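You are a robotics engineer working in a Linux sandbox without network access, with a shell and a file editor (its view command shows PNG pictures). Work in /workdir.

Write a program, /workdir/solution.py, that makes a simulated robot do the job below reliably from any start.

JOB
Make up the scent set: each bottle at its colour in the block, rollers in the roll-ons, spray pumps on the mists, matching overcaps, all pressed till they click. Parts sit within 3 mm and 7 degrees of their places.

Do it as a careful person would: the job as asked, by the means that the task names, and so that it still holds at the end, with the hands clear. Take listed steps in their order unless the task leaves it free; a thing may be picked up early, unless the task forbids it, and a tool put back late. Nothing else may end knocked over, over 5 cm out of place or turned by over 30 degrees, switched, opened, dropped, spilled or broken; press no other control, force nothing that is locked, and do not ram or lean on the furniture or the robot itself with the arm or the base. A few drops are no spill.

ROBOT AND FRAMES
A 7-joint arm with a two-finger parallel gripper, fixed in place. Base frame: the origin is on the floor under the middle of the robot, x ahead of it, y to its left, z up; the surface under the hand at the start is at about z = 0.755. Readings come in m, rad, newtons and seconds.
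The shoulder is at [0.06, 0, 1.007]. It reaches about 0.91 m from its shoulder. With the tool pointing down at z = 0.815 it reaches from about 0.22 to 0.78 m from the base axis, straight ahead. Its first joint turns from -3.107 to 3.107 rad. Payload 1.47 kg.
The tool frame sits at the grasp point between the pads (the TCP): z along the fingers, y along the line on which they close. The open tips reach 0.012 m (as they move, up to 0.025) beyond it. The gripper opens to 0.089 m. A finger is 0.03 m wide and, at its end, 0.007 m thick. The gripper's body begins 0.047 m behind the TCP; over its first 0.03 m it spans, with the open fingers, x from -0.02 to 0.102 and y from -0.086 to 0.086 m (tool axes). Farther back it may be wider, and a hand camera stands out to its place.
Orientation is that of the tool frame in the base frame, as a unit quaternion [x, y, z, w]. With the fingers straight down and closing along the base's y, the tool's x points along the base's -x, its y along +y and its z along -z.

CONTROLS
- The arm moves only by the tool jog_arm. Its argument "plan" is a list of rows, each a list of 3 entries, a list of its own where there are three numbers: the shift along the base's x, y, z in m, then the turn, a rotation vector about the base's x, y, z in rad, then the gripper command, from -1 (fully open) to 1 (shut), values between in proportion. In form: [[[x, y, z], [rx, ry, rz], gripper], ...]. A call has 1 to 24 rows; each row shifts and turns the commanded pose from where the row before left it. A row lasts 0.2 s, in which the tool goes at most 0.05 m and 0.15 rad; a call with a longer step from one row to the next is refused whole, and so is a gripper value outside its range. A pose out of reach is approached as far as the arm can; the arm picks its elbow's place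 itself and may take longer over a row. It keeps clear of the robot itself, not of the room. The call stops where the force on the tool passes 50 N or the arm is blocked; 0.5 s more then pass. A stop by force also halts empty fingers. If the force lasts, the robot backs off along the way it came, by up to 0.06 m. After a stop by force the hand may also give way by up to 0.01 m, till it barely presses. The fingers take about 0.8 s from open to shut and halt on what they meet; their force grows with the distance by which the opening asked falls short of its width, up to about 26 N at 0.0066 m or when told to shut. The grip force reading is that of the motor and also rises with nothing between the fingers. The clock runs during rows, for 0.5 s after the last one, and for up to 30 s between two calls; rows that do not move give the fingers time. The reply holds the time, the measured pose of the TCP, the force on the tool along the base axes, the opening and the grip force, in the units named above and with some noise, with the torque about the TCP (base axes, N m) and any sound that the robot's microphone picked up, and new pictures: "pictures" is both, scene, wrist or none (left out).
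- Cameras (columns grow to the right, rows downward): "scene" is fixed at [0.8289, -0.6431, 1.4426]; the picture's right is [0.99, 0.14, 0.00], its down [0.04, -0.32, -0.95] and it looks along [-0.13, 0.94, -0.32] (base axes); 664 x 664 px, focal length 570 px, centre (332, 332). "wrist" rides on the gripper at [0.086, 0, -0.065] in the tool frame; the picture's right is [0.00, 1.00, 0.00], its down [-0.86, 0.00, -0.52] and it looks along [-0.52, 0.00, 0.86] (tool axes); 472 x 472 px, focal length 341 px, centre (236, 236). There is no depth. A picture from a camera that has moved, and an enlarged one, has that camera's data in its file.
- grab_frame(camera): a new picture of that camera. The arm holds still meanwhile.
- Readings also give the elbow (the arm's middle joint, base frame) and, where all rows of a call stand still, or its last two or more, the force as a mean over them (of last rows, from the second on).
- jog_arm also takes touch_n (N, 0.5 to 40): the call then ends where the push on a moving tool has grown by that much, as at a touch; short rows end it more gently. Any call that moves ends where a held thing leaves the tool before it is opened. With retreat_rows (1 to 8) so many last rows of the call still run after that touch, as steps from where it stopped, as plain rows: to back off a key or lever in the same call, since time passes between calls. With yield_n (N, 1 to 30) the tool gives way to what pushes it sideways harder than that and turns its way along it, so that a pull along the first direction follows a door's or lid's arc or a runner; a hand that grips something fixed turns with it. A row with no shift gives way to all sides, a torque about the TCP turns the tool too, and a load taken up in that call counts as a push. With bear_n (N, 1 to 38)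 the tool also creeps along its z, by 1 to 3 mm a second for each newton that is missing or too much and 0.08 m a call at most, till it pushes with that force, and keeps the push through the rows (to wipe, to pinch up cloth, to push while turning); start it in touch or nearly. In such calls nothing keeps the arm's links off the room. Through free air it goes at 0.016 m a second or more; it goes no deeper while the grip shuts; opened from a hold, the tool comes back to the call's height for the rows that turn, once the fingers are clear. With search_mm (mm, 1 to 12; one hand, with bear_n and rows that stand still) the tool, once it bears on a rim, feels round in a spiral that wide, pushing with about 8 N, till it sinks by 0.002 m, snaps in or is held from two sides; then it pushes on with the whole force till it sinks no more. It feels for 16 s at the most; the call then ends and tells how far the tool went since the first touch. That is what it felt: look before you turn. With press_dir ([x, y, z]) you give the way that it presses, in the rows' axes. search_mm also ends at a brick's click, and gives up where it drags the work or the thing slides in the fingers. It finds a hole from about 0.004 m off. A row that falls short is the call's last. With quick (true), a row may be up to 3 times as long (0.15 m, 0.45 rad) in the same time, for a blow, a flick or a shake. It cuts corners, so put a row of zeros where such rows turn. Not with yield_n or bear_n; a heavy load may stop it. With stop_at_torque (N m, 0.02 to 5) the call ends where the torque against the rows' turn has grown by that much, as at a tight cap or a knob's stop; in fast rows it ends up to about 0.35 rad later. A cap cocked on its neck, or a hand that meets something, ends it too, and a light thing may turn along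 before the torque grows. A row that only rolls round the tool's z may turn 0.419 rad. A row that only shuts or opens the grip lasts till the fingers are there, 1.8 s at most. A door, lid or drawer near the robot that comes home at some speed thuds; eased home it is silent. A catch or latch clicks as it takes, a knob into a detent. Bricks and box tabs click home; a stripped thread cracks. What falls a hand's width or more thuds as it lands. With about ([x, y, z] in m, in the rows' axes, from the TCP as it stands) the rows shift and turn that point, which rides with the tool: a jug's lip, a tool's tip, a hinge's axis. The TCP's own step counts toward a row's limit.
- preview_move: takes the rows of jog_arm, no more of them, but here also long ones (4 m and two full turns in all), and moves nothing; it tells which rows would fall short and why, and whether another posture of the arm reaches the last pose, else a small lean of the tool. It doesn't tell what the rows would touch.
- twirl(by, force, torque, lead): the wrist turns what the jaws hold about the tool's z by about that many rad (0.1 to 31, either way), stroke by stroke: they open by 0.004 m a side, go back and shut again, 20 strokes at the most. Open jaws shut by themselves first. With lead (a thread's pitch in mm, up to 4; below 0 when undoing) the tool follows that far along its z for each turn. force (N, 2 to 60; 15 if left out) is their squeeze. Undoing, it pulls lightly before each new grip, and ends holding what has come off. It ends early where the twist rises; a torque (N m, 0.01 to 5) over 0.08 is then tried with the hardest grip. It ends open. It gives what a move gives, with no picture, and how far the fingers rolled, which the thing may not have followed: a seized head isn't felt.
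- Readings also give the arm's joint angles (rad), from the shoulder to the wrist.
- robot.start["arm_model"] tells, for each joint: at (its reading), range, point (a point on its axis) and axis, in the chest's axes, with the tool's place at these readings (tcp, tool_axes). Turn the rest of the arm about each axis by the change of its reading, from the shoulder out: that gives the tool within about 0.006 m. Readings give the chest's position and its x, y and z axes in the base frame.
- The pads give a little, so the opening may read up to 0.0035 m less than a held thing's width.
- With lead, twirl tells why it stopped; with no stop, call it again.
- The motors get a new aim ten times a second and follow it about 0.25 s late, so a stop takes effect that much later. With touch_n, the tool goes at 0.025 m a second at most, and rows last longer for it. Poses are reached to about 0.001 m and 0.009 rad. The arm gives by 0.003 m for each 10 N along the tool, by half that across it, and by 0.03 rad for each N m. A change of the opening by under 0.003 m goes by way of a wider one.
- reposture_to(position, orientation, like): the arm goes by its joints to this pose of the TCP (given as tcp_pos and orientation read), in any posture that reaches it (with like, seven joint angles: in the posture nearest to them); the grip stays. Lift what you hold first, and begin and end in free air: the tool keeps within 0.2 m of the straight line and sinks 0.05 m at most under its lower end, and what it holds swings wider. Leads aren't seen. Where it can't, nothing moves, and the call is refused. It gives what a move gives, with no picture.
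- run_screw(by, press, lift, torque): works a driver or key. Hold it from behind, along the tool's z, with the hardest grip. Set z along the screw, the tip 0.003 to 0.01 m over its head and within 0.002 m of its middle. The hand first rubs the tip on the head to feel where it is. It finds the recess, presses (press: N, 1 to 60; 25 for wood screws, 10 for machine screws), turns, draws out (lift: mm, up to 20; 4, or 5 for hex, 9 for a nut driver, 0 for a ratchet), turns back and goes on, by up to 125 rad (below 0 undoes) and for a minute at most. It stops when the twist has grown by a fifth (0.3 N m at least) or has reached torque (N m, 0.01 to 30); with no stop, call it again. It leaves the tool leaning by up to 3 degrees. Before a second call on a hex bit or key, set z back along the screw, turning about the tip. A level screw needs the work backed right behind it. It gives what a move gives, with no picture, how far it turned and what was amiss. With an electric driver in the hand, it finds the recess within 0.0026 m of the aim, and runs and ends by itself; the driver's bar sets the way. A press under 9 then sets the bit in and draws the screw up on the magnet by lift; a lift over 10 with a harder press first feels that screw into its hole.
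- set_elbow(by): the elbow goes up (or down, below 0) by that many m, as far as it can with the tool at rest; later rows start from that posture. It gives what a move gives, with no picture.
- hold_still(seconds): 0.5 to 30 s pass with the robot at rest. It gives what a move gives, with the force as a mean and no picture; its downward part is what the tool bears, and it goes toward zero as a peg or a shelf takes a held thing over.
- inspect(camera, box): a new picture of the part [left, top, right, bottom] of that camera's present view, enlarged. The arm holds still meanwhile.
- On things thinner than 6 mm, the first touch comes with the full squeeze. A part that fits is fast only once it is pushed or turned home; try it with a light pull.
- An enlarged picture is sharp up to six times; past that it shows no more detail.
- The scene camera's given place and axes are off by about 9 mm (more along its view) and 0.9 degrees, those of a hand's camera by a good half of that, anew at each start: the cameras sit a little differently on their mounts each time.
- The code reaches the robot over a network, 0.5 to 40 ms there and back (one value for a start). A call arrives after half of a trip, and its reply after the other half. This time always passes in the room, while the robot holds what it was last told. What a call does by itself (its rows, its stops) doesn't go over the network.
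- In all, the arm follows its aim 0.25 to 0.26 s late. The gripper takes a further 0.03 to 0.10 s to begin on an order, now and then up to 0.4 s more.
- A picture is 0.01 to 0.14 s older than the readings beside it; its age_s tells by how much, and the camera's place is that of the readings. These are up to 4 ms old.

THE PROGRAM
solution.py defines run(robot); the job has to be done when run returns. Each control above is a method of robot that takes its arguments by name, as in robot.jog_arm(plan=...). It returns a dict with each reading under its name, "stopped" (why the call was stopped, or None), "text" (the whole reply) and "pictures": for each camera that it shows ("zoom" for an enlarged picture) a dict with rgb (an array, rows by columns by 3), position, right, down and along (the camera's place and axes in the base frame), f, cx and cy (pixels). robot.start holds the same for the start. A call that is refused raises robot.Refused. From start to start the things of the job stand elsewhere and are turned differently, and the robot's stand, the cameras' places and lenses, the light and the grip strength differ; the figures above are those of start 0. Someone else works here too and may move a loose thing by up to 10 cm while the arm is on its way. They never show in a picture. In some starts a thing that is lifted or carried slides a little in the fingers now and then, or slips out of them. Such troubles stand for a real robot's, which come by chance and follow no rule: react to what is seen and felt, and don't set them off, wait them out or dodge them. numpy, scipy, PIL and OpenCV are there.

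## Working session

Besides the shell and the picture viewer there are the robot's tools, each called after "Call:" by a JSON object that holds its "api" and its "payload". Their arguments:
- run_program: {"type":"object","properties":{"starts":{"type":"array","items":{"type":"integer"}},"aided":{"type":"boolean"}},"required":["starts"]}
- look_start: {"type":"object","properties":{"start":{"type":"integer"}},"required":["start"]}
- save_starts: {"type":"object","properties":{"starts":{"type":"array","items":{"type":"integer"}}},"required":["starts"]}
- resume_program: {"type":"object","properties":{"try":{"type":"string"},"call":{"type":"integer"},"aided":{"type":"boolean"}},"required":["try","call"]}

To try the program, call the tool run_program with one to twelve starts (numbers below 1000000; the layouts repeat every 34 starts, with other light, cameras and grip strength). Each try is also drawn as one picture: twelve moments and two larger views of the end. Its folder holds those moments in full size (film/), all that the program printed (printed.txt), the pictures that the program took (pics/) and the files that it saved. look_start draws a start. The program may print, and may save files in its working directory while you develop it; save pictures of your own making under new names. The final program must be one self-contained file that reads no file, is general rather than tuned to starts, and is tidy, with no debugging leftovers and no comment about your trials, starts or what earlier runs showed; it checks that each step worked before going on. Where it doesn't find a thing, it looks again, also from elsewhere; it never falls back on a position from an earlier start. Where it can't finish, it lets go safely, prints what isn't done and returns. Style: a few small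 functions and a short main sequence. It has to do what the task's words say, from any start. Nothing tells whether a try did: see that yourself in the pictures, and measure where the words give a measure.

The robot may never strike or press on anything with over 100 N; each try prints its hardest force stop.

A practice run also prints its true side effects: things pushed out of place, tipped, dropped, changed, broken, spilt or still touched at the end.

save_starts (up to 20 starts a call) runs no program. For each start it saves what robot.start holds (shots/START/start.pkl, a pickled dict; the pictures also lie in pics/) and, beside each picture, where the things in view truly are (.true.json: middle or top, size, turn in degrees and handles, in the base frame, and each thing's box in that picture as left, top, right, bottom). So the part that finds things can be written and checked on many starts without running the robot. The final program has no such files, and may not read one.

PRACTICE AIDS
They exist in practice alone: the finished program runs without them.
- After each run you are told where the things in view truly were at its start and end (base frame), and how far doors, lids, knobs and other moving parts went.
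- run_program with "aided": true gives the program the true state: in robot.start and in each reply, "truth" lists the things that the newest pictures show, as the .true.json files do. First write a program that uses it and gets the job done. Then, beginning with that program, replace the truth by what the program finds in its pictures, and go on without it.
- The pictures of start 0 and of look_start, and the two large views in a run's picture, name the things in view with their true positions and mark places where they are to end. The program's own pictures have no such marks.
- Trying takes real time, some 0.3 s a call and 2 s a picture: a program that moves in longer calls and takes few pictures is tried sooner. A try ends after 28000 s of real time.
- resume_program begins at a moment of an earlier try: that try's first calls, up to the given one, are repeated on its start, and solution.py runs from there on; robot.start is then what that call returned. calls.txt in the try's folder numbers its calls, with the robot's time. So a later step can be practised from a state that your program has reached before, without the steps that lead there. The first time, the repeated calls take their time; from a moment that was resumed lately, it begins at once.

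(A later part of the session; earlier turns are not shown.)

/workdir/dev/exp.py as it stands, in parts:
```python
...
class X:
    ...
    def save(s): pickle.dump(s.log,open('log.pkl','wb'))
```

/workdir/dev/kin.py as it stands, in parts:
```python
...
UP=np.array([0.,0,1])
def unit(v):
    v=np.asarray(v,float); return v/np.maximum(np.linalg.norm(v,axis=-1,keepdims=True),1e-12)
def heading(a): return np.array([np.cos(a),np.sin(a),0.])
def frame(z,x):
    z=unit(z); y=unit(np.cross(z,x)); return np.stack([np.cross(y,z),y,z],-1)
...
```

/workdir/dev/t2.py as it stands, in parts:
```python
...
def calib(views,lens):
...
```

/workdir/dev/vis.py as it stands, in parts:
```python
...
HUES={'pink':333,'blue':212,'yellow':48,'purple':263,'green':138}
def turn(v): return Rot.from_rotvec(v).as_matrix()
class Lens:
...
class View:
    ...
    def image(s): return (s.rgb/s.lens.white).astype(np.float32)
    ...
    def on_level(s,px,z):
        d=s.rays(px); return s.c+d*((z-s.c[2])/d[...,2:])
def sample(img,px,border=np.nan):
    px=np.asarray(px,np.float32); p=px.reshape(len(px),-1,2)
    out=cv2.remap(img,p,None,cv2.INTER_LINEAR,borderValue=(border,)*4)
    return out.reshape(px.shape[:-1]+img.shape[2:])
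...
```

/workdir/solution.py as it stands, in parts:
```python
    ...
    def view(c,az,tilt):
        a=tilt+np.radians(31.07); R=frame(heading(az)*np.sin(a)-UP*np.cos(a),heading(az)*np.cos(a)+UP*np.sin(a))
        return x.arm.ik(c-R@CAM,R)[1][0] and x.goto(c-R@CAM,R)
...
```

View /tmp/m.png

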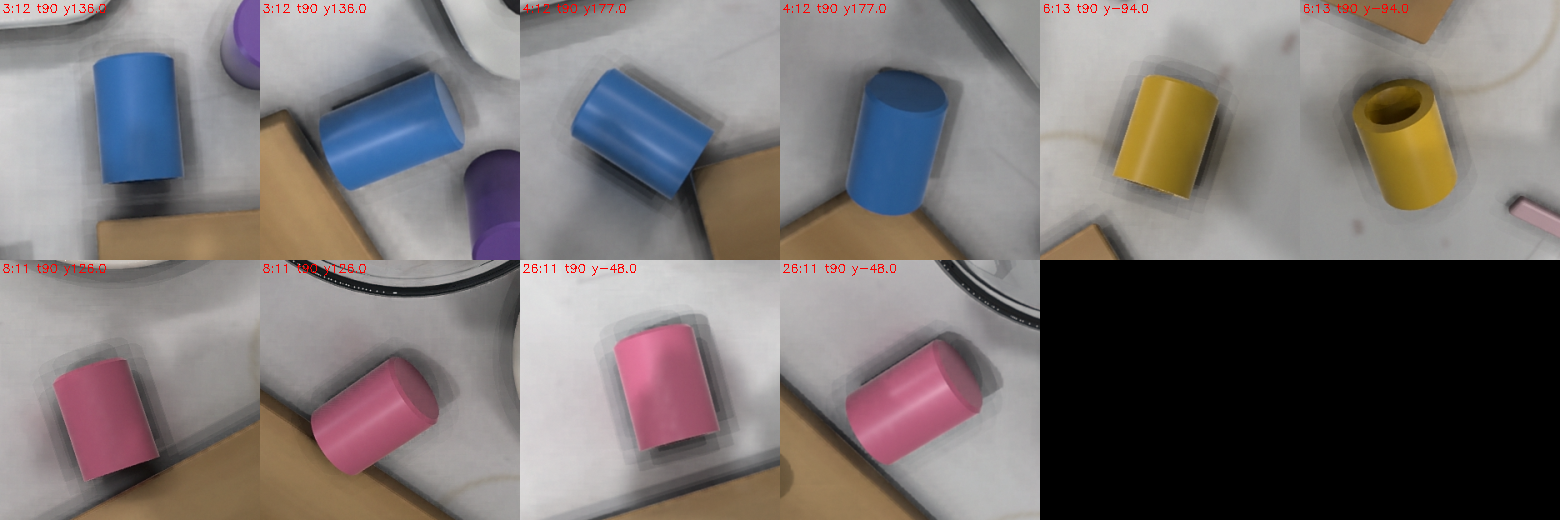

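```bash
cd /workdir/dev; cat > fit.py <<'E'
from vis import *
MM=1e-3
HUES.update(pink=340,blue=213,yellow=45,purple=263,green=135)
rng=np.random.default_rng(0)
def paint_map(img,colour):
    h,s,v=cv2.split(cv2.cvtColor(img,cv2.COLOR_RGB2HSV))
    if colour is None: return np.clip((0.28-s)/0.1,0,1)*np.clip(v/0.2,0,1)
    off=np.abs((h-HUES[colour]+180)%360-180)
    wide,least=(8,0.58) if colour=='yellow' else (18,0.3)
    return np.clip(2*(1.25-off/wide),0,1)*np.clip((s-least)/0.1+0.5,0,1)*np.clip(v/0.05-1,0,1)
def edge_field(img,blur):
    img=cv2.GaussianBlur(np.log(img+0.1),(0,0),0.8)
    gx,gy=(np.nan_to_num(cv2.Sobel(img,-1,*d,scale=1/8)) for d in((1,0),(0,1)))
    t=cv2.merge([(gx*gx-gy*gy).sum(2),2*(gx*gy).sum(2)]); e=np.hypot(t[...,0],t[...,1])
    g=np.sqrt(e); t*=(1/(g+1e-6)/(cv2.GaussianBlur(g,(0,0),3)+0.5*g+FLOOR))[...,None]
    return cv2.GaussianBlur(t,(0,0),blur)
FLOOR=0.015
class Shape:
    def __init__(s,outline,rims,paint):
        s.h,s.r=np.array(outline,float).T*MM; s.length=s.h[-1]; rows=[]
        for (h0,r0),(h1,r1) in zip(outline,outline[1:]):
            n=int(np.ceil((h1-h0)/3.5)) if h1-h0>2 else 0
            for k in (np.arange(n)+.5)/max(n,1):
                rows+=[(h0+k*(h1-h0),0,sg*(r0+k*(r1-r0)),(h1-h0)/n,0,sg*(r1-r0)/n,1,0) for sg in(-1,1)]
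        for h,r in rims:
            n=2*int(np.ceil(r*0.7))
            for a in (np.arange(n)+.5)*2*np.pi/n:
                rows.append((h,r*np.cos(a),r*np.sin(a),0,-np.sin(a)*r*2*np.pi/n,np.cos(a)*r*2*np.pi/n,0,0))
        for h0,h1,w in paint:
            for h in np.linspace(h0,h1,3):
                r=s.radius(h*MM)/MM
                rows+=[(h,r*np.cos(a),r*np.sin(a),0,0,0,0,w) for a in(-0.95,0,0.95)]
        rows=np.array(rows); s.pts=rows[:,:3]*MM; s.tan=rows[:,3:6]*MM; s.side=rows[:,6]; s.paint=rows[:,7]
        e=np.radians(np.arange(-90,91,5))[:,None,None]; t=np.arange(1,60)*MM
        h=s.pts[:,:1]+t*np.sin(e); r=np.hypot(s.pts[:,1:2]+t*np.cos(e),s.pts[:,2:])
        s.seen=~(r<s.radius(h)-0.25*MM).any(2)
        s.pts[:,0]-=s.length/2
        s.pts,s.tan,s.side,s.paint=(a.astype(np.float32) for a in(s.pts,s.tan,s.side,s.paint))
    def radius(s,h): return np.interp(h,s.h,s.r,left=0,right=0)
def cap(n): return Shape([(0,12.5),(n-1.5,12.5),(n,11.3)],[(0,12.5),(0,9.5),(n-0.7,12)],[(2,n-3,1)])
SHAPES={'bottle':Shape([(0,12),(47,12),(48.5,7),(60,7)],[(0,12),(20,12),(45,12),(60,7),(60,4.8)],[(22,43,1),(3,16,-0.5),(51,59,-0.5)]),
 'roller':Shape([(0,4.7),(7,4.7),(7,7),(18.5,7),(18.5,5),(21,4),(23,0)],[(0,4.7),(7,7),(18.5,7),(18.5,5)],[(9,17,1)]),
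 'pump':Shape([(0,1.5),(35,1.5),(39.4,3.7),(46,3.7),(46,9.5),(60,9.5),(60,6.4),(72,6.4)],[(0,1.5),(46,9.5),(60,9.5),(72,6.4)],[(2,33,.5),(48,58,1),(62,70,1)]),
 'cap33':cap(33),'cap37':cap(37)}
class Focus:
    def __init__(s,views,centre,half,res,colour,blur):
        s.centre=centre; s.n=n=2*int(half/res); cams=[]; s.tiles=[]; s.imgs=[]
        for v in views:
            R=frame(centre-v.c,v.R[:,0]); f=np.linalg.norm(centre-v.c)/res
            K=np.array([[v.f,0,v.mid[0]],[0,v.f,v.mid[1]],[0,0,1]]); Ki=np.array([[1,0,-n/2],[0,1,-n/2],[0,0,f]])
            src=v.image(); k=v.f/f
            if k>1.3: src=cv2.GaussianBlur(src,(0,0),0.4*k)
            img=cv2.warpPerspective(src,K@v.R.T@R@Ki,(n,n),flags=cv2.INTER_LINEAR|cv2.WARP_INVERSE_MAP,borderValue=(np.nan,)*4)
            s.imgs.append(img)
            p=cv2.GaussianBlur(np.nan_to_num(paint_map(np.nan_to_num(img),colour)),(0,0),blur)
            s.tiles.append(np.dstack([edge_field(img,blur),p])); cams.append((v.c-centre,R*[f,f,1]))
        s.field=np.concatenate(s.tiles); s.eye,s.P=(np.array(a,np.float32) for a in zip(*cams))
    def project(s,shape,mid,axis):
        mid=(mid-s.centre).astype(np.float32); axis=axis.astype(np.float32)
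        to=s.eye[:,None]-mid; up=np.sum(to*axis,-1,keepdims=True); u=to-up*axis
        d=np.linalg.norm(u,axis=-1,keepdims=True)+1e-6; u/=d
        B=np.stack([np.broadcast_to(axis,u.shape),u,np.cross(axis,u)],2)@s.P[:,None]
        B=B.transpose(0,1,3,2); o=-(to@s.P)[...,None]
        X=B@shape.pts.T+o+B[...,2:]*(shape.side*shape.pts[:,2]**3/2/np.maximum(d,0.03)**2)[:,:,None]
        T=B[:,:,:2]@shape.tan.T
        x,y=X[:,:,0]/X[:,:,2],X[:,:,1]/X[:,:,2]
        e=(np.arctan2(up-shape.pts[:,0],d)*(36/np.pi)+18.5).astype(int)
        return x+s.n/2,y+s.n/2,T[:,:,0],T[:,:,1],shape.seen[e,np.arange(len(shape.pts))]
    def score(s,shape,mid,axis,parts=False):
        x,y,tx,ty,seen=s.project(shape,mid,axis); V,N,P=x.shape
        y=np.clip(y,0,s.n-1)+(np.arange(V,dtype=np.float32)*s.n)[:,None,None]
        F=cv2.remap(s.field,x.reshape(-1,P),y.reshape(-1,P),cv2.INTER_LINEAR).reshape(V,N,P,3)
        l=np.sqrt(tx*tx+ty*ty)
        edge=((F[...,0]*(ty*ty-tx*tx)-F[...,1]*2*tx*ty)*seen/(l+1e-6)).sum(2)/(l*seen).sum(2)
        paint=(F[...,2]*seen)@shape.paint/(seen@np.maximum(shape.paint,0)+1e-3)
        if parts: return edge,paint
        return (edge+PAINT*paint).mean(0)
    def draw(s,shape,mid,axis,k=2):
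        x,y,tx,ty,seen=s.project(shape,mid[None],axis[None]); out=[]
        for i,img in enumerate(s.imgs):
            im=cv2.resize((np.nan_to_num(img)*190).clip(0,255).astype(np.uint8),None,fx=k,fy=k,interpolation=cv2.INTER_CUBIC)
            for a,b,ok,p in zip(x[i,0],y[i,0],seen[i,0],shape.paint):
                if ok and p==0: cv2.circle(im,(int(((a+.5)*k-.5)*8),int(((b+.5)*k-.5)*8)),8,(255,0,0),-1,cv2.LINE_AA,3)
            out.append(im)
        return out
PAINT=0.3
def climb(score,mid,axis,spread,lever,rounds=14,keep=6,brood=60):
    sc=score(mid,axis)
    for sigma in np.geomspace(*spread,rounds):
        best=np.argsort(-sc)[:keep]; mid,axis,sc=mid[best],axis[best],sc[best]
        k=rng.integers(len(best),size=brood)
        m=mid[k]+sigma*rng.normal(size=(brood,3)); a=unit(axis[k]+sigma/lever*rng.normal(size=(brood,3)))
        m[0],a[0]=mid.mean(0),unit(axis.mean(0))
        mid,axis,sc=np.r_[mid,m],np.r_[axis,a],np.r_[sc,score(m,a)]
    b=sc.argmax(); return mid[b],axis[b],sc[b]
E
cat > data.py <<'E'
import pickle,glob,numpy as np
from vis import *
STARTS=[0,1,3,4,5,6,7,8,12,16,26,27]
def load(run):
    log=pickle.load(open(f'/workdir/runs/{run}/log.pkl','rb')); lens=Lens()
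    views=[View(l[1],lens) for l in log]
    px=np.concatenate([v.rgb[::8,::8].reshape(-1,3) for v in views]).astype(float); g=px.mean(1)
    lo,hi=np.percentile(g,[70,95]); lens.white=px[(g>lo)&(g<hi)].mean(0)
    truth=max((l[3] for l in log),key=len)
    return views,lens,truth,log
def loadc(s):
    views,lens,truth,log=load(f'010_start{s}'); x=pickle.load(open('/workdir/dev/calib.pkl','rb'))[s][0]
    lens.shift=x[4:7]; lens.turn=turn(x[7:]); return views,lens,truth,log,x
def kind(o):
    n=o['name'].split()
    if n[-1]=='bottle' and 'scent' in n: return 'bottle',n[0]
    if n[-1]=='plug': return 'roller',None
    if n[-1]=='pump': return 'pump',None
    if n[-1]=='overcap': return ('cap37' if o['size'][2]>0.035 else 'cap33'),n[0]
    return None,None
def axes(o):
    t=np.radians(o['tilt']); return np.array([heading(np.radians(o['yaw']+d))*np.sin(t)+UP*np.cos(t) for d in range(0,360,15)])
def montage(ims,n,path='/tmp/m.png'):
    from PIL import Image
    ims=list(ims)
    while len(ims)%n: ims.append(ims[0]*0)
    Image.fromarray(np.concatenate([np.concatenate(ims[i:i+n],1) for i in range(0,len(ims),n)])).save(path)
E
cat > t8.py <<'E'
from data import *
from fit import *
import sys,time
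np.set_printoptions(precision=1,suppress=True,linewidth=170)
res={}
for s in STARTS:
    views,lens,truth,log,x=loadc(s); errs=[]
    for i,o in enumerate(truth):
        k,col=kind(o); vs=[v for v,l in zip(views,log) if l[0]==f'close {i}']
        if not k or not vs: continue
        c=np.array(o['centre']); sh=SHAPES[k]; t=time.time()
        F=Focus(vs,c,0.045,0.0005,col,2.0); A=axes(o)
        m,a,sc=climb(lambda m,a:F.score(sh,m,a),np.tile(c,(len(A),1)),A,(0.0015,0.0004),sh.length/3,8)
        F=Focus(vs,c,0.045,0.0003,col,0.8)
        m,a,sc=climb(lambda m,a:F.score(sh,m,a),m[None],a[None],(0.0005,0.00005),sh.length/3)
        res[s,i]=(k,col,m,a,sc,len(vs),m-c,np.degrees(np.arccos(a[2]))-o['tilt'],o['tilt'])
        if len(vs)==2: errs.append(m-c)
    print(s,'mean',np.mean(errs,0)*1000,'sd',np.std(errs,0)*1000,round(time.time()-t,2))
pickle.dump(res,open('fits.pkl','wb'))
for k in SHAPES:
  for ly in(0,1):
    r=[v for v in res.values() if v[0]==k and v[5]==2 and (v[8]>20)==ly]
    if r: print(k,ly,len(r),'score',np.percentile([v[4] for v in r],[0,50,100])*100,'err',np.mean([v[6] for v in r],0)*1000,np.std([v[6] for v in r],0)*1000,'tilt',np.percentile([abs(v[7]) for v in r],[50,100]))
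E
python3 t8.py
```

```text
0 mean [0.  0.2 0.9] sd [0.6 0.4 0.7] 0.16
1 mean [ 0.5 -1.   0.8] sd [0.5 0.4 0.7] 0.16
3 mean [ 0.  -0.3 -0.1] sd [0.8 0.5 0.9] 0.15
4 mean [0.4 1.2 0.6] sd [0.8 0.5 0.8] 0.15
5 mean [ 1.3 -0.6  0.8] sd [0.6 0.6 0.7] 0.17
6 mean [-0.8 -0.5 -0.1] sd [0.5 0.5 0.7] 0.15
7 mean [-0.   1.8  0.5] sd [0.6 0.4 0.8] 0.16
8 mean [-1.1  0.9  0.5] sd [0.6 0.5 1.4] 0.15
12 mean [ 1.2 -0.9  0.7] sd [0.5 0.5 0.7] 0.15
16 mean [1.  0.5 0.8] sd [0.5 0.4 0.9] 0.15
26 mean [-1.4 -0.1  1.1] sd [0.4 0.4 0.6] 0.15
27 mean [-0.1 -0.9  0.8] sd [0.4 0.4 0.6] 0.15
bottle 0 45 score [60.8 66.4 72.5] err [-0.3  0.2  0. ] [1.  1.2 0.8] tilt [1.5 5.4]
bottle 1 11 score [62.1 76.  79.3] err [ 0.1 -0.6  0.2] [1.2 0.7 0.5] tilt [1.5 4.8]
roller 0 27 score [76.3 82.2 91.2] err [-0.1 -0.1  0.2] [0.8 1.  0.7] tilt [2.1 6.8]
roller 1 2 score [75.8 77.9 80.1] err [-0.5  0.5  0.3] [0.1 0.2 0.4] tilt [2.5 4.4]
pump 0 2 score [70.8 72.  73.3] err [ 0.1 -0.3 -0.9] [1.4 1.  0.1] tilt [1.3 1.8]
pump 1 21 score [73.9 83.5 93.9] err [ 0.1 -0.1  0.7] [0.8 1.  0.7] tilt [0.6 3. ]
cap33 0 33 score [73.3 87.6 97.7] err [0.5 0.2 1.4] [0.9 0.9 0.5] tilt [1.9 6.2]
cap33 1 3 score [ 97.9  99.5 102.2] err [-1.6  0.1  0.2] [0.2 0.5 0.8] tilt [1.9 2.1]
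cap37 0 22 score [77.9 85.8 97.1] err [0.5 0.2 1.4] [1.1 0.8 0.7] tilt [1.5 8.2]
cap37 1 2 score [92.4 92.9 93.4] err [0.2 0.2 1.1] [0.3 0.6 0.6] tilt [0.7 0.8]
```

```bash
cd /workdir/dev; cat > t9.py <<'E'
from data import *
from fit import *
res=pickle.load(open('fits.pkl','rb')); acc={}
for s in STARTS:
    views,lens,truth,log,x=loadc(s)
    for i,o in enumerate(truth):
        if (s,i) not in res: continue
        k,col,m,a,sc,nv,_,_,tilt=res[s,i]; sh=SHAPES[k]
        if nv<2 or tilt<20: continue
        for v,l in zip(views,log):
            if l[0]!=f'close {i}': continue
            w=unit(v.c-m)
            if abs(w@a)>0.17: continue
            side=unit(np.cross(a,w)); H,Y=np.meshgrid(np.arange(-4,76,0.0625)*MM,np.arange(-15,15,0.0625)*MM)
            X=m+(H-sh.length/2)[...,None]*a+Y[...,None]*side
            im=sample(v.image(),v.project(X),0.)
            acc.setdefault(k,[]).append(im)
ims=[]
for k in ['bottle','pump','roller','cap33','cap37']:
    if k not in acc: continue
    print(k,len(acc[k]))
    im=np.mean(acc[k],0); im=(im*210).clip(0,255).astype(np.uint8).copy()
    for h in range(0,76,1):
        cv2.line(im,((h+4)*16,0),((h+4)*16,20 if h%5==0 else 8),(255,0,0))
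        if h%5==0: cv2.putText(im,str(h),((h+4)*16+2,30),0,0.4,(255,0,0))
    for y in range(-15,15): cv2.line(im,(0,(y+15)*16),(20 if y%5==0 else 8,(y+15)*16),(255,0,0))
    sh=SHAPES[k]
    for h,r in zip(sh.h,sh.r): cv2.circle(im,(int((h/MM+4)*16),int((r/MM+15)*16)),2,(255,0,0),-1)
    ims.append(im)
montage(ims[:2],1,'/tmp/m1.png'); montage([i[:,:760] for i in ims[2:]],2,'/tmp/m2.png')
E
python3 t9.py
```

```text
bottle 14
pump 22
roller 2
cap33 3
cap37 2
```

View /tmp/m1.png

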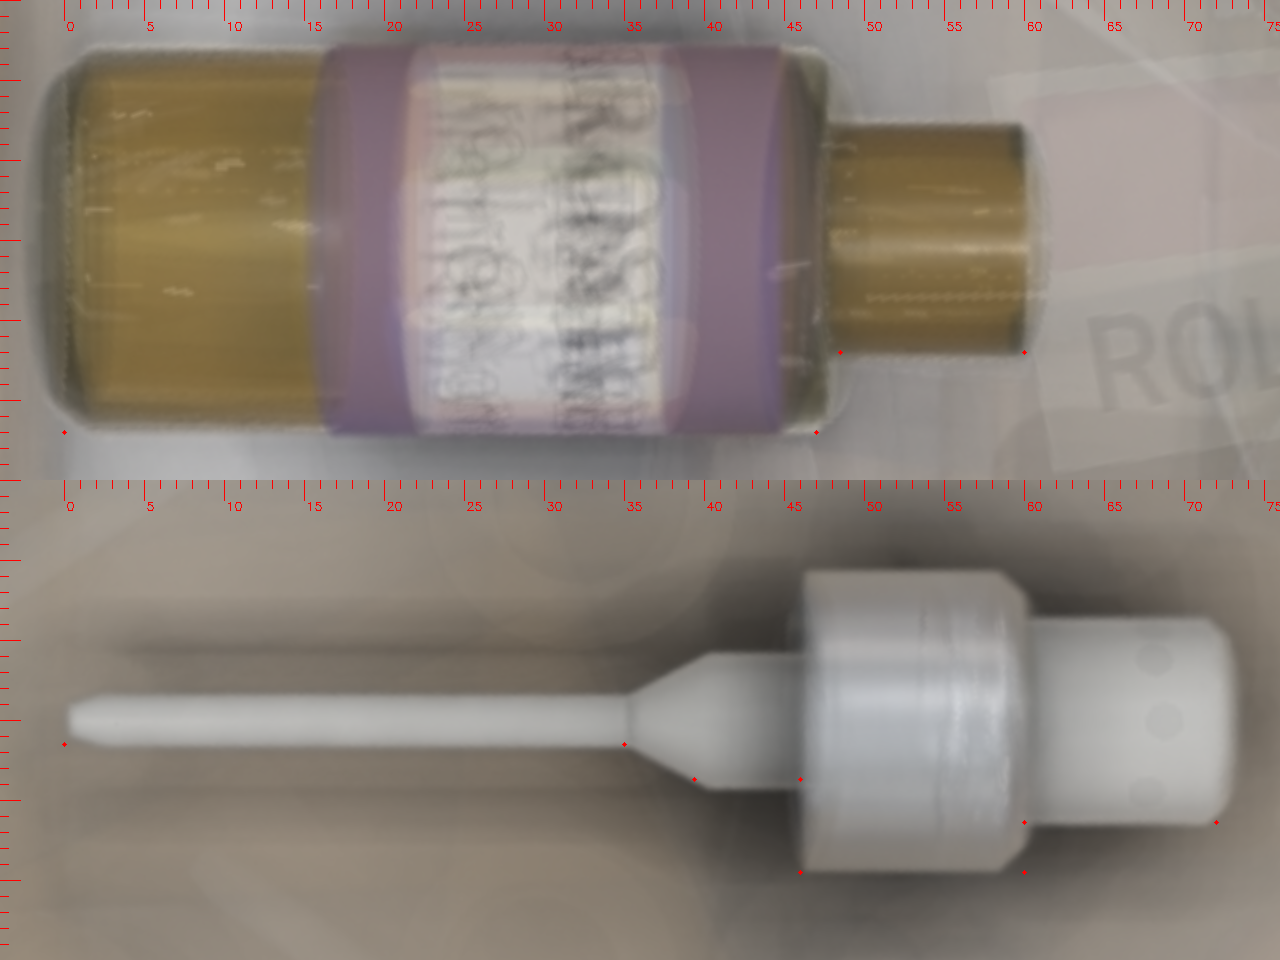

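View /tmp/m2.png

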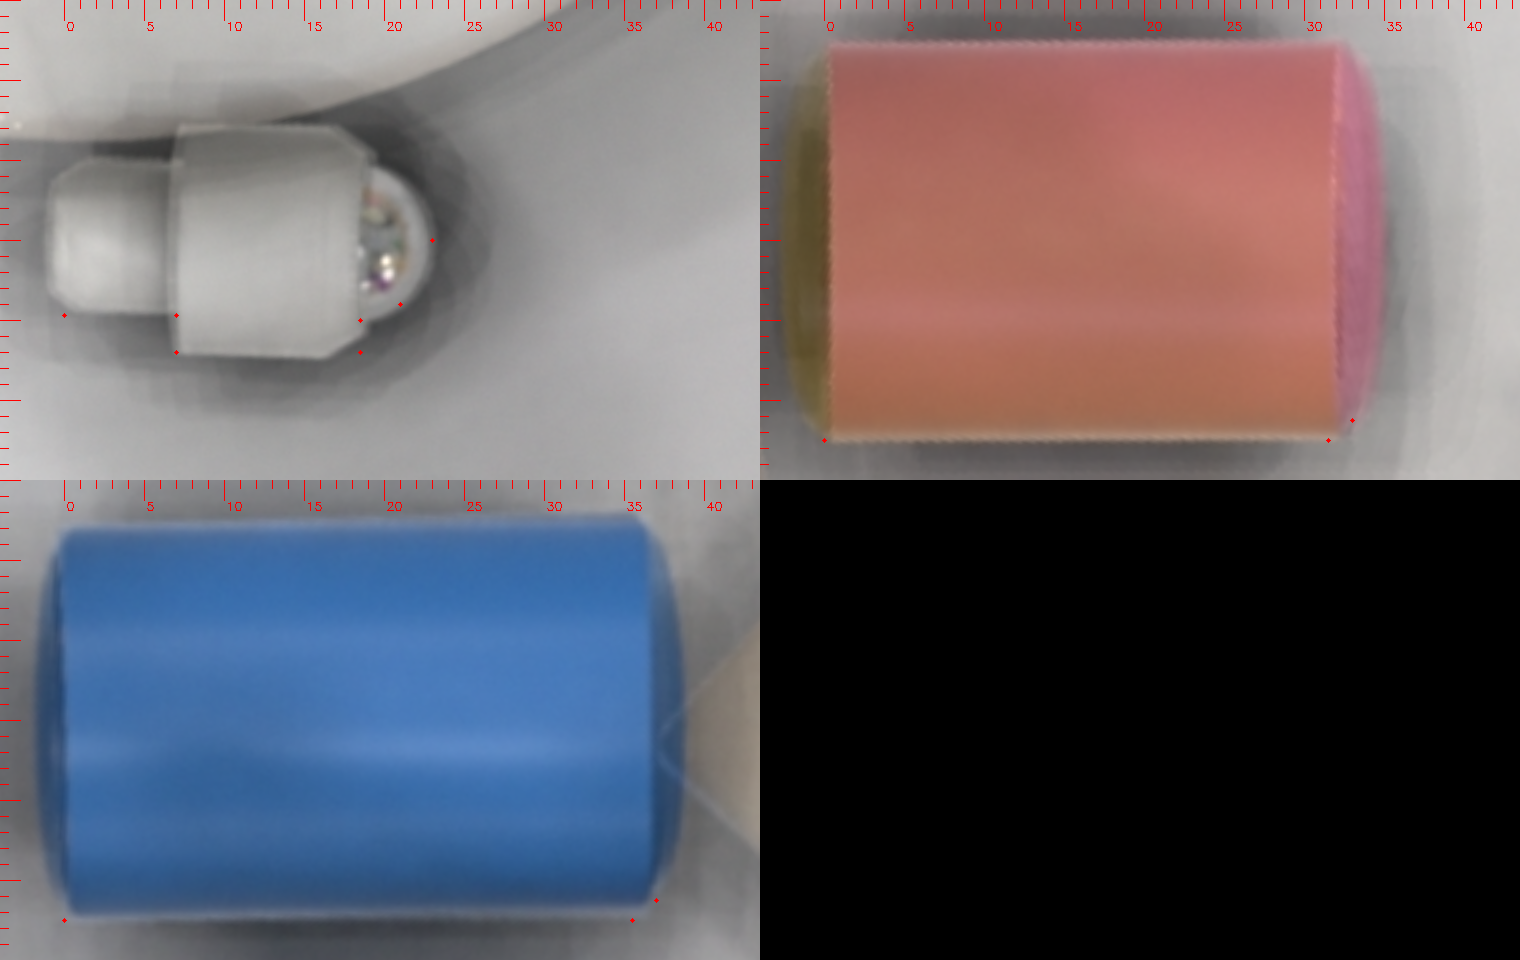

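```bash
cd /workdir/dev; python3 - <<'E'
import re
s=open('fit.py').read()
a=s.index('def cap(n)'); b=s.index('class Focus')
s=s[:a]+'''def cap(n): return Shape([(0,12.4),(n-1,12.4),(n,11.5)],[(0,12.4),(0,9.6),(n-0.7,12.2)],[(2,n-3,1)])
SHAPES={'bottle':Shape([(0,10.5),(1.5,12),(47.3,12),(48,11),(48,7.2),(60,7.2)],[(0.7,11.4),(16.5,12.1),(44.7,12.1),(60,7.1),(60,4.9)],[(18,43,1),(3,13,-0.5),(51,59,-0.5)]),
 'roller':Shape([(0,3.5),(1.8,4.8),(7.3,4.8),(7.3,7.2),(16.8,7.2),(19,5.7),(19,4.9),(21.3,3.7),(23,0)],[(0.5,4),(7.3,7.2),(16.8,7.2),(19,5)],[(9,16,1)]),
 'pump':Shape([(0,1),(2,1.6),(35,1.6),(40,4.2),(46,4.2),(46,9.4),(58.2,9.4),(60,7.6),(60,6.5),(71,6.5),(72,5.5)],[(0,1),(46,9.4),(58.5,9.3),(71.5,6.2)],[(3,33,.5),(48,57,1),(62,70,1)]),
 'cap33':cap(33),'cap37':cap(37)}
'''+s[b:]
open('fit.py','w').write(s)
E
python3 t8.py | tail -10
cat > sweep.py <<'E'
from fit import *
CELL=0.0015; ORIGIN=np.array([-0.15,-0.2]); SIZE=760
def flatten(view,img,z):
    corners=view.on_level([[0,0],[471,0],[0,471],[471,471]],z)[:,:2]
    lo=np.clip((corners.min(0)-ORIGIN)/CELL,0,SIZE-2).astype(int); hi=np.clip((corners.max(0)-ORIGIN)/CELL,lo+1,SIZE).astype(int)
    K=np.array([[view.f,0,view.mid[0]],[0,view.f,view.mid[1]],[0,0,1]])
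    H=K@view.R.T@np.c_[CELL*np.eye(3)[:,:2],np.r_[ORIGIN+lo*CELL,z]-view.c]
    return np.s_[lo[1]:hi[1],lo[0]:hi[0]],cv2.warpPerspective(img,H,tuple(hi-lo),flags=cv2.INTER_LINEAR|cv2.WARP_INVERSE_MAP)
def overlay(views,imgs,z):
    acc=np.zeros((SIZE,SIZE,imgs[0].shape[2]),np.float32)
    for v,im in zip(views,imgs):
        w,f=flatten(v,im,z); acc[w]+=f
    return acc
def fingers(views):
    dark=np.median([v.image()[...,1] for v in views],0)<0.35
    return cv2.dilate(dark.astype(np.uint8),np.ones((13,13)))>0
def sweep(views,z0,dark,zs,S1=0.9,S2=3.0,SAT=0.04,WIN=1.2):
    fe=[]
    for v in views:
        g=np.log(v.image()+0.15).mean(2); b=np.tanh((cv2.GaussianBlur(g,(0,0),S1)-cv2.GaussianBlur(g,(0,0),S2))/SAT)
        fe.append(np.dstack([b,b*b,np.ones_like(b)])*~dark[...,None])
    for z in zs:
        s1,s2,n=cv2.split(overlay(views,fe,z0+z))
        pair,en=(cv2.GaussianBlur(a,(0,0),WIN) for a in((s1*s1-s2)/np.maximum(n*(n-1),1),s2/np.maximum(n,1)))
        yield pair/(en+0.05),n
def bench(a,k=1.25):
    M=np.array([[0.7071,-0.7071,0],[-0.7071,-0.7071,0]])*k; c=(np.array([0.42,0.42])-ORIGIN)/CELL
    M[:,2]=np.array([400,215])*k/1.25-M[:,:2]@c
    return cv2.warpAffine(a,M,(int(800*k/1.25),int(400*k/1.25)),flags=cv2.INTER_NEAREST)
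E
cat > t10.py <<'E'
from data import *
from sweep import *
import sys,time
out=[]
for s in map(int,sys.argv[1:]):
    views,lens,truth,log,x=loadc(s); z0=x[2]-0.0275
    vs=[v for v,l in zip(views,log) if l[0]=='survey']; t=time.time(); dark=fingers(vs)
    acc=overlay(vs,[np.dstack([v.image(),np.ones((472,472),np.float32)])*~dark[...,None] for v in vs],z0+0.009)
    mos=acc[...,:3]/np.maximum(acc[...,3:],1e-3)
    zs=np.arange(0,0.14,0.003); best=np.zeros((SIZE,SIZE),np.float32); H=best.copy()
    for z,(S,n) in zip(zs,sweep(vs,z0,dark,zs)):
        S=(S-0.9/np.sqrt(np.maximum(n,1)))*(n>3.5)
        H[S>best]=z; best=np.maximum(best,S)
    print(time.time()-t)
    col=cv2.applyColorMap((np.sqrt(H/0.14)*255).astype(np.uint8),cv2.COLORMAP_TURBO)[...,::-1].copy(); col[best<0.15]=255
    out+=[bench((mos*200).clip(0,255).astype(np.uint8)),bench(col)]
montage(out,2)
E
python3 t10.py 5 16 0
```

```text
bottle 0 45 score [63.6 73.2 77.7] err [ 0.1 -0.1  0.7] [0.8 1.  0.6] tilt [0.4 2.1]
bottle 1 11 score [79.8 84.9 89.8] err [ 0.1 -0.5  0.4] [1.3 0.6 0.6] tilt [0.6 1.2]
roller 0 27 score [75.7 81.9 91.5] err [-0.1 -0.2  0.4] [0.8 1.  0.6] tilt [3.5 4.7]
roller 1 2 score [69.  69.5 70. ] err [-0.1  0.5  0.3] [0.1 0.5 0.3] tilt [2.1 4. ]
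pump 0 2 score [74.8 74.9 75. ] err [-0.1 -0.5  0.2] [1.4 0.7 0.1] tilt [0.9 1.5]
pump 1 21 score [ 81.1  91.6 100.8] err [ 0.1 -0.1  0.8] [0.8 0.9 0.7] tilt [0.5 2.2]
cap33 0 33 score [ 72.3  89.9 101.7] err [ 0.5 -0.   0.9] [0.9 0.9 0.5] tilt [1.2 4.2]
cap33 1 3 score [ 97.3 100.5 103.5] err [-1.5  0.1  0.2] [0.1 0.5 0.8] tilt [1.3 2.2]
cap37 0 22 score [ 77.9  88.5 101. ] err [ 0.5 -0.   1. ] [1.  0.8 0.7] tilt [1.1 7.3]
cap37 1 2 score [94.6 95.4 96.3] err [0.1 0.2 0.5] [0.1 0.7 0.3] tilt [1.4 2.8]
12.828197717666626
12.46231460571289
11.492909908294678
```

View /tmp/m.png

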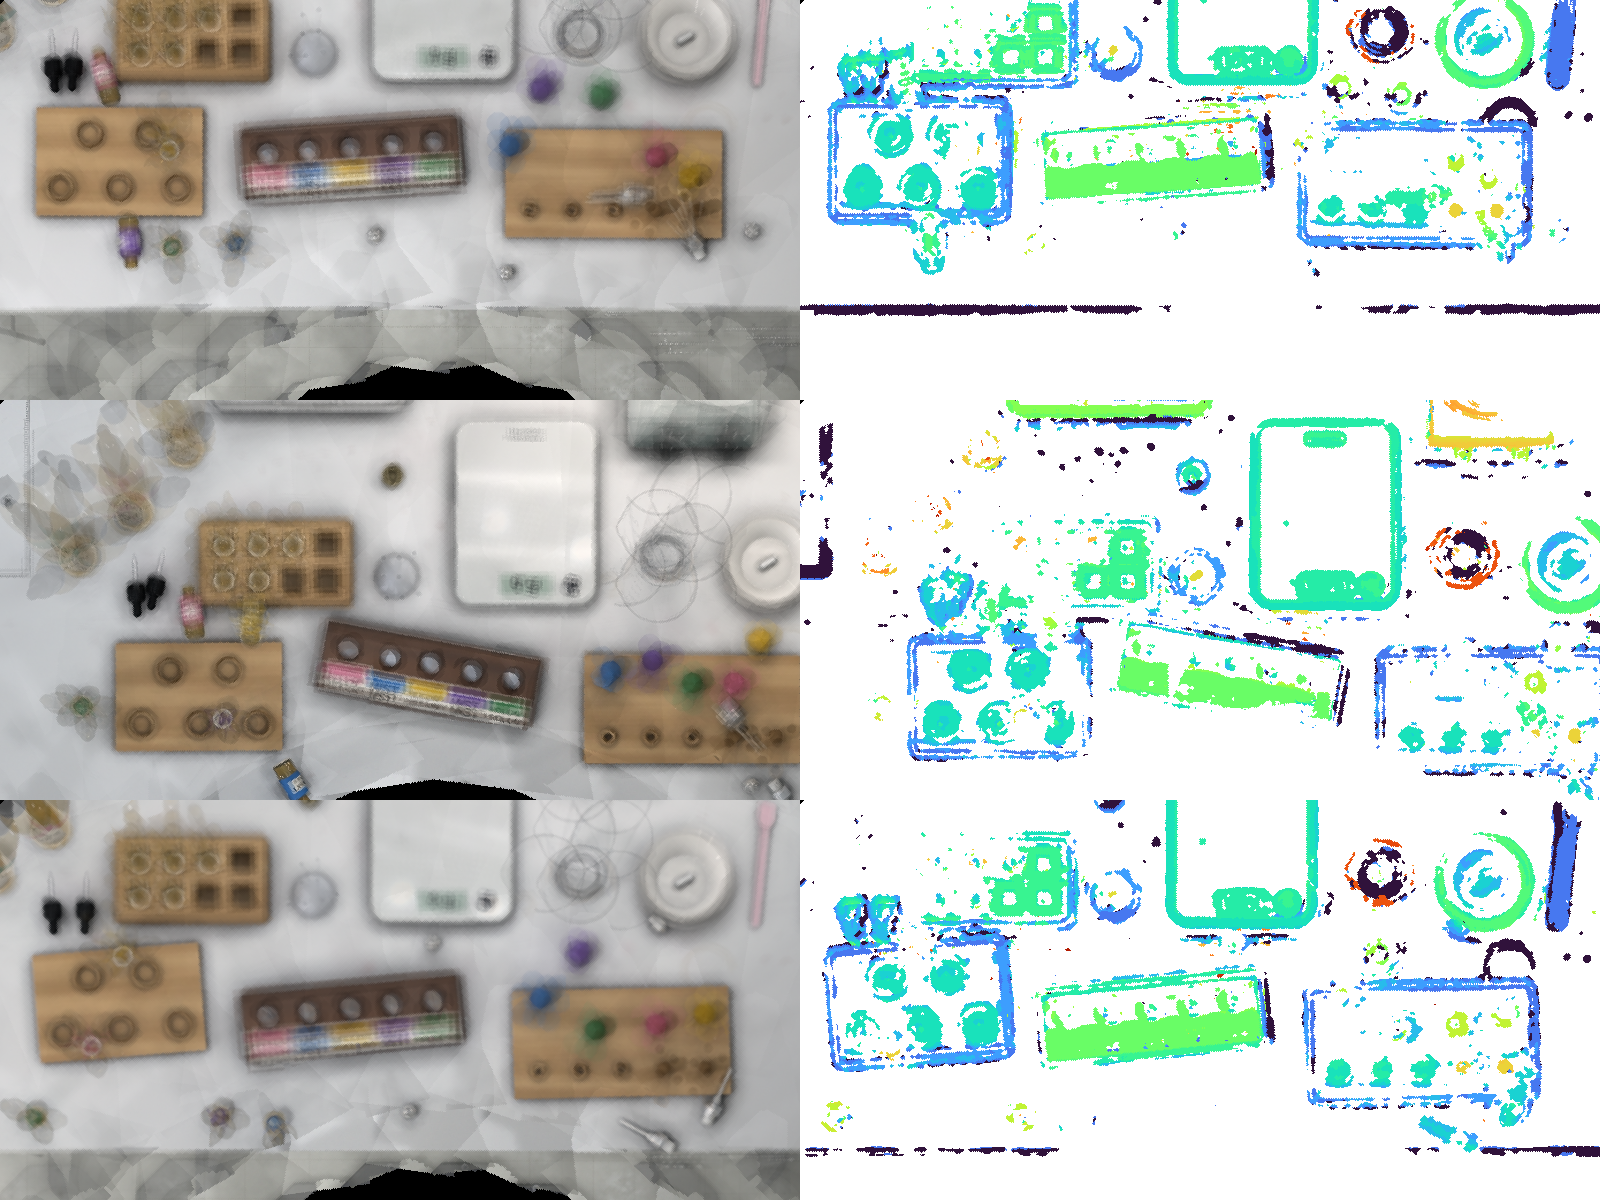

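```bash
cd /workdir/dev; cat > relief.py <<'E'
from fit import *
class Grid:
    def __init__(s,centre,half,cell):
        s.cell=cell; s.n=int(2*half/cell); s.origin=np.array(centre[:2])-half
    def warp(s,view,img,z):
        K=np.array([[view.f,0,view.mid[0]],[0,view.f,view.mid[1]],[0,0,1]])
        H=K@view.R.T@np.c_[s.cell*np.eye(3)[:,:2],np.r_[s.origin,z]-view.c]
        return cv2.warpPerspective(img,H,(s.n,s.n),flags=cv2.INTER_LINEAR|cv2.WARP_INVERSE_MAP)
def blur(a,s): return cv2.GaussianBlur(a,(0,0),s)
def finger_mask(views):
    dark=np.median([v.image()[...,1] for v in views],0)<0.35
    return cv2.dilate(dark.astype(np.uint8),np.ones((13,13)))>0
def relief(views,g,z0,dark,S1=0.6,S2=1.8,SAT=0.025,WIN=1.3,K=0.7):
    fe=[]
    for v in views:
        k=v.f/(v.c[2]-z0)*MM; a=np.log(v.image()+0.15).mean(2); b=np.tanh((blur(a,max(S1*k,0.6))-blur(a,S2*k))/SAT)
        fe.append(b*~dark if v.f<400 else b)
    zs=np.r_[np.arange(0,0.06,0.002),np.arange(0.06,0.14,0.003)]; S=[]
    for z in zs:
        s1,s2,n=np.zeros((3,g.n,g.n),np.float32)
        for v,b in zip(views,fe):
            w=g.warp(v,b,z0+z); s1+=w; s2+=w*w; n+=w!=0
        pair,en=(blur(a,WIN*MM/g.cell) for a in((s1*s1-s2)/np.maximum(n*(n-1),1),s2/np.maximum(n,1)))
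        S.append(pair/(en+0.05)-K/np.sqrt(np.maximum(n,0.1)))
    return zs,np.array(S)
def near(views,c,m=30):
    return [v for v in views if np.all(np.abs(v.project(c)-236)<236+m)]
def hcol(H,ok):
    col=cv2.applyColorMap((np.sqrt(np.clip(H,0,0.14)/0.14)*255).astype(np.uint8),cv2.COLORMAP_TURBO)[...,::-1].copy(); col[~ok]=255; return col
E
cat > t11.py <<'E'
from data import *
from relief import *
import sys,time
out=[]
for a in sys.argv[1:]:
    s,i=map(int,a.split(':'))
    views,lens,truth,log,x=loadc(s); z0=x[2]-0.0275; c=np.array(truth[i]['centre'])
    sv=[v for v,l in zip(views,log) if l[0]=='survey']; dark=finger_mask(sv); g=Grid(c,0.1,0.001)
    vs=near(views,c,60); top=[v for v,l in zip(views,log) if l[0]==f'close {i}'][0]
    v0=min(sv,key=lambda v:np.linalg.norm((v.c-c)[:2]-0.05*unit(c[:2])))
    row=[(g.warp(v0,v0.image(),z0+.02)*200).clip(0,255).astype(np.uint8)]
    for kw in (dict(),dict(S1=0.8,S2=2.5,SAT=0.04,WIN=1.8),dict(SAT=0.06,WIN=2.2)):
        t=time.time(); zs,S=relief(vs,g,z0,dark,**kw); row.append(hcol(zs[S.argmax(0)],S.max(0)>0.08))
    print(len(vs),time.time()-t)
    out+=[cv2.resize(r[::-1],(400,400),interpolation=cv2.INTER_NEAREST) for r in row]
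montage(out,4)
E
python3 t11.py 26:7 16:3 4:7
```

```text
21 1.9847204685211182
19 1.9746859073638916
19 1.9180631637573242
```

View /tmp/m.png

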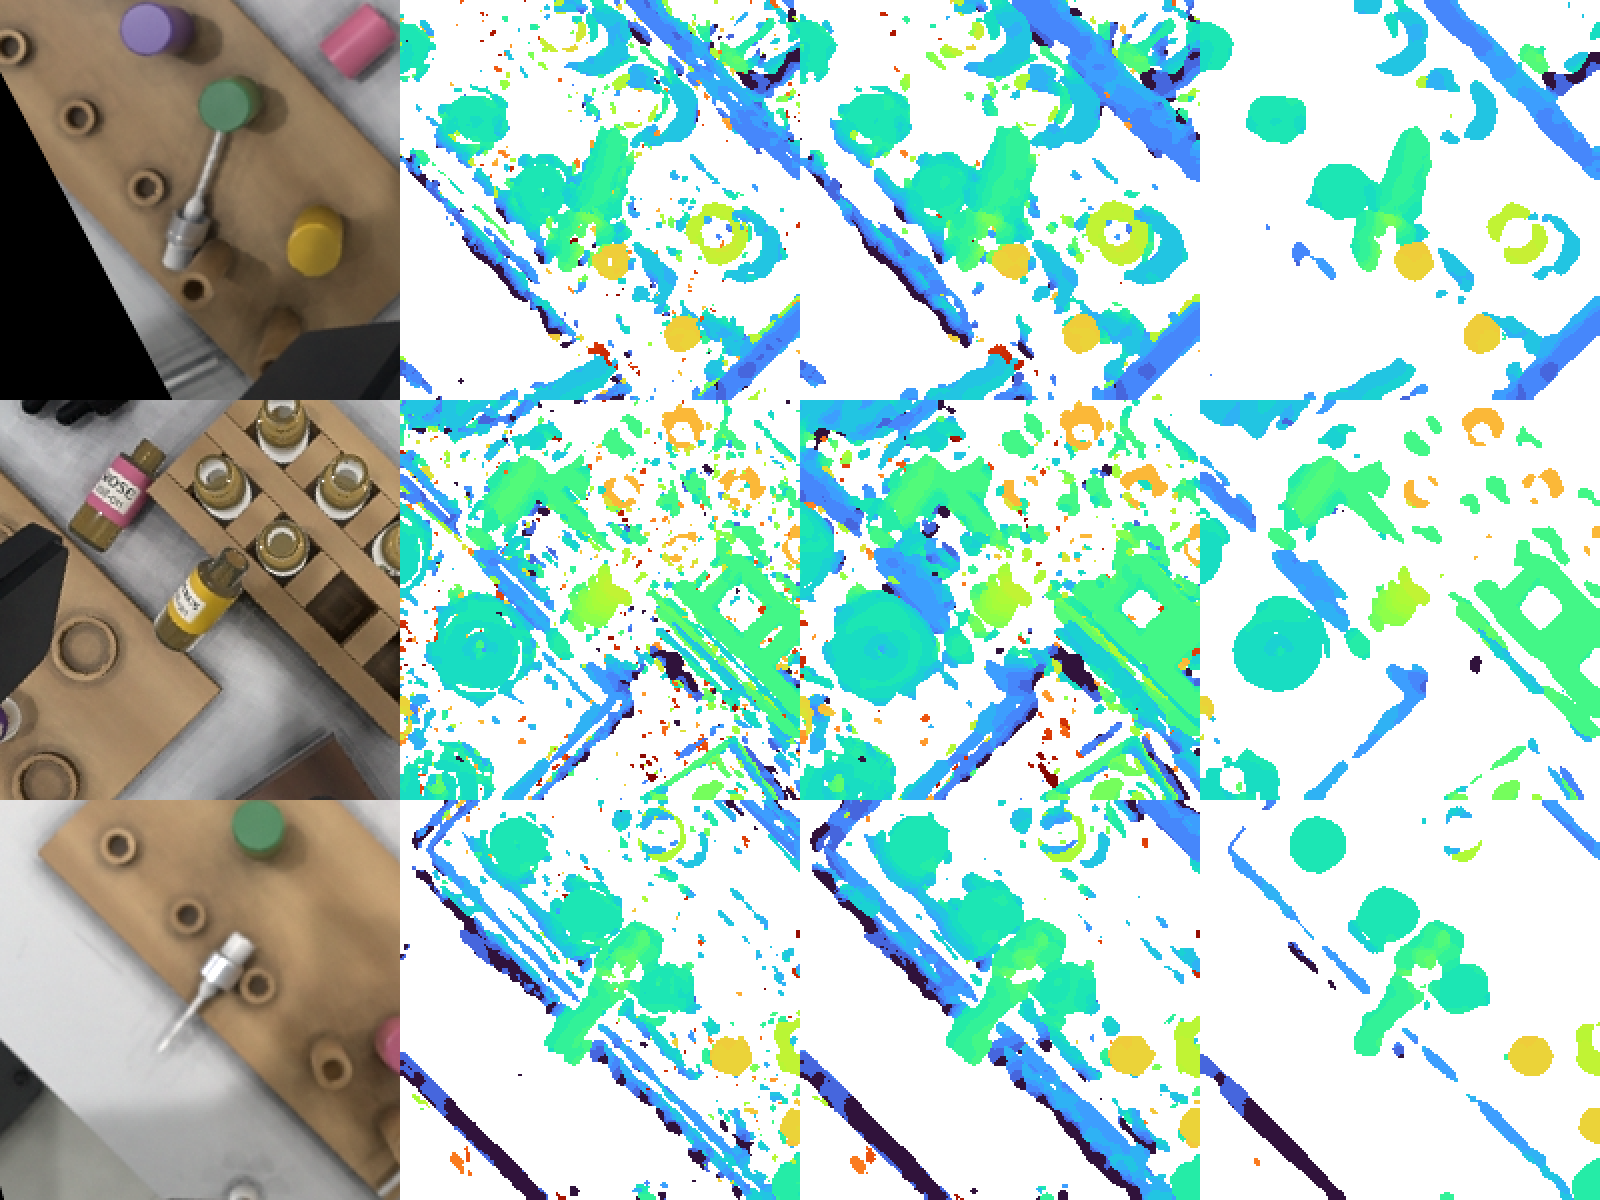

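```bash
cd /workdir/dev; cat >> relief.py <<'E'
def relief2(views,g,z0,dark,signed=False,FL=0.012,NB=2.5,PB=0.6,K=0.5,WIN=0.6):
    fe=[]; big=Grid(g.origin+g.n*g.cell/2,g.n*g.cell/2+0.06,g.cell); zr=z0+0.025
    for v in views:
        k=v.f/(v.c[2]-z0)*g.cell; img=v.image()
        if v.f<400: img[dark]=0
        if k>1.3: img=blur(img,0.4*k)
        w=big.warp(v,np.log(img+0.1)+3*(img>0)-np.log(0.1)*(img==0),zr); ok=cv2.erode((w[...,1]>0.5).astype(np.uint8),np.ones((9,9)))>0
        w=blur(w,0.6); gx,gy=(cv2.Sobel(w,-1,*d,scale=1/8) for d in((1,0),(0,1)))
        if signed: t=np.dstack([gx.sum(2),gy.sum(2)])/1.7; m=np.hypot(t[...,0],t[...,1])
        else:
            t=np.dstack([(gx*gx-gy*gy).sum(2),2*(gx*gy).sum(2)]); m=np.sqrt(np.hypot(t[...,0],t[...,1])); t/=m[...,None]+1e-6
        m=m*ok; t=t/(0.5*cv2.dilate(m,np.ones((7,7)))+0.5*m+FL)[...,None]
        fe.append(np.dstack([blur(t*ok[...,None],PB),ok,ok]).astype(np.float32))
    zs=np.r_[np.arange(0,0.06,0.002),np.arange(0.06,0.14,0.003)]; S=[]
    for z in zs:
        acc=np.zeros((g.n,g.n,4),np.float32)
        for v,f in zip(views,fe):
            k=(v.c[2]-zr)/(v.c[2]-z0-z); o=(v.c[:2]+k*(g.origin-v.c[:2])-big.origin)/g.cell
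            acc+=cv2.warpAffine(f,np.array([[k,0,o[0]],[0,k,o[1]]]),(g.n,g.n),flags=cv2.INTER_LINEAR|cv2.WARP_INVERSE_MAP)
        n=np.maximum(acc[...,2],0.1)
        S.append(blur(np.hypot(acc[...,0],acc[...,1])/n,WIN)-K/np.sqrt(n))
    return zs,np.array(S)
E
cat > t11.py <<'E'
from data import *
from relief import *
import sys,time
out=[]
for a in sys.argv[1:]:
    s,i=map(int,a.split(':'))
    views,lens,truth,log,x=loadc(s); z0=x[2]-0.0275; c=np.array(truth[i]['centre'])
    sv=[v for v,l in zip(views,log) if l[0]=='survey']; dark=finger_mask(sv); g=Grid(c,0.1,0.001)
    vs=near(views,c,60); top=[v for v,l in zip(views,log) if l[0]==f'close {i}'][0]
    v0=min(sv,key=lambda v:np.linalg.norm((v.c-c)[:2]-0.0*unit(c[:2])))
    row=[(g.warp(v0,v0.image(),z0+.02)*200).clip(0,255).astype(np.uint8)]
    for kw,th in ((dict(),0.12),(dict(signed=True),0.12),(dict(signed=True),0.2)):
        t=time.time(); zs,S=relief2(vs,g,z0,dark,**kw); row.append(hcol(zs[S.argmax(0)],S.max(0)>th))
    print(len(vs),time.time()-t)
    out+=[cv2.resize(r[::-1],(400,400),interpolation=cv2.INTER_NEAREST) for r in row]
montage(out,4)
E
python3 t11.py 26:7 16:3 4:7
```

```text
21 2.3123326301574707
19 2.621133327484131
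19 2.2721266746520996
```

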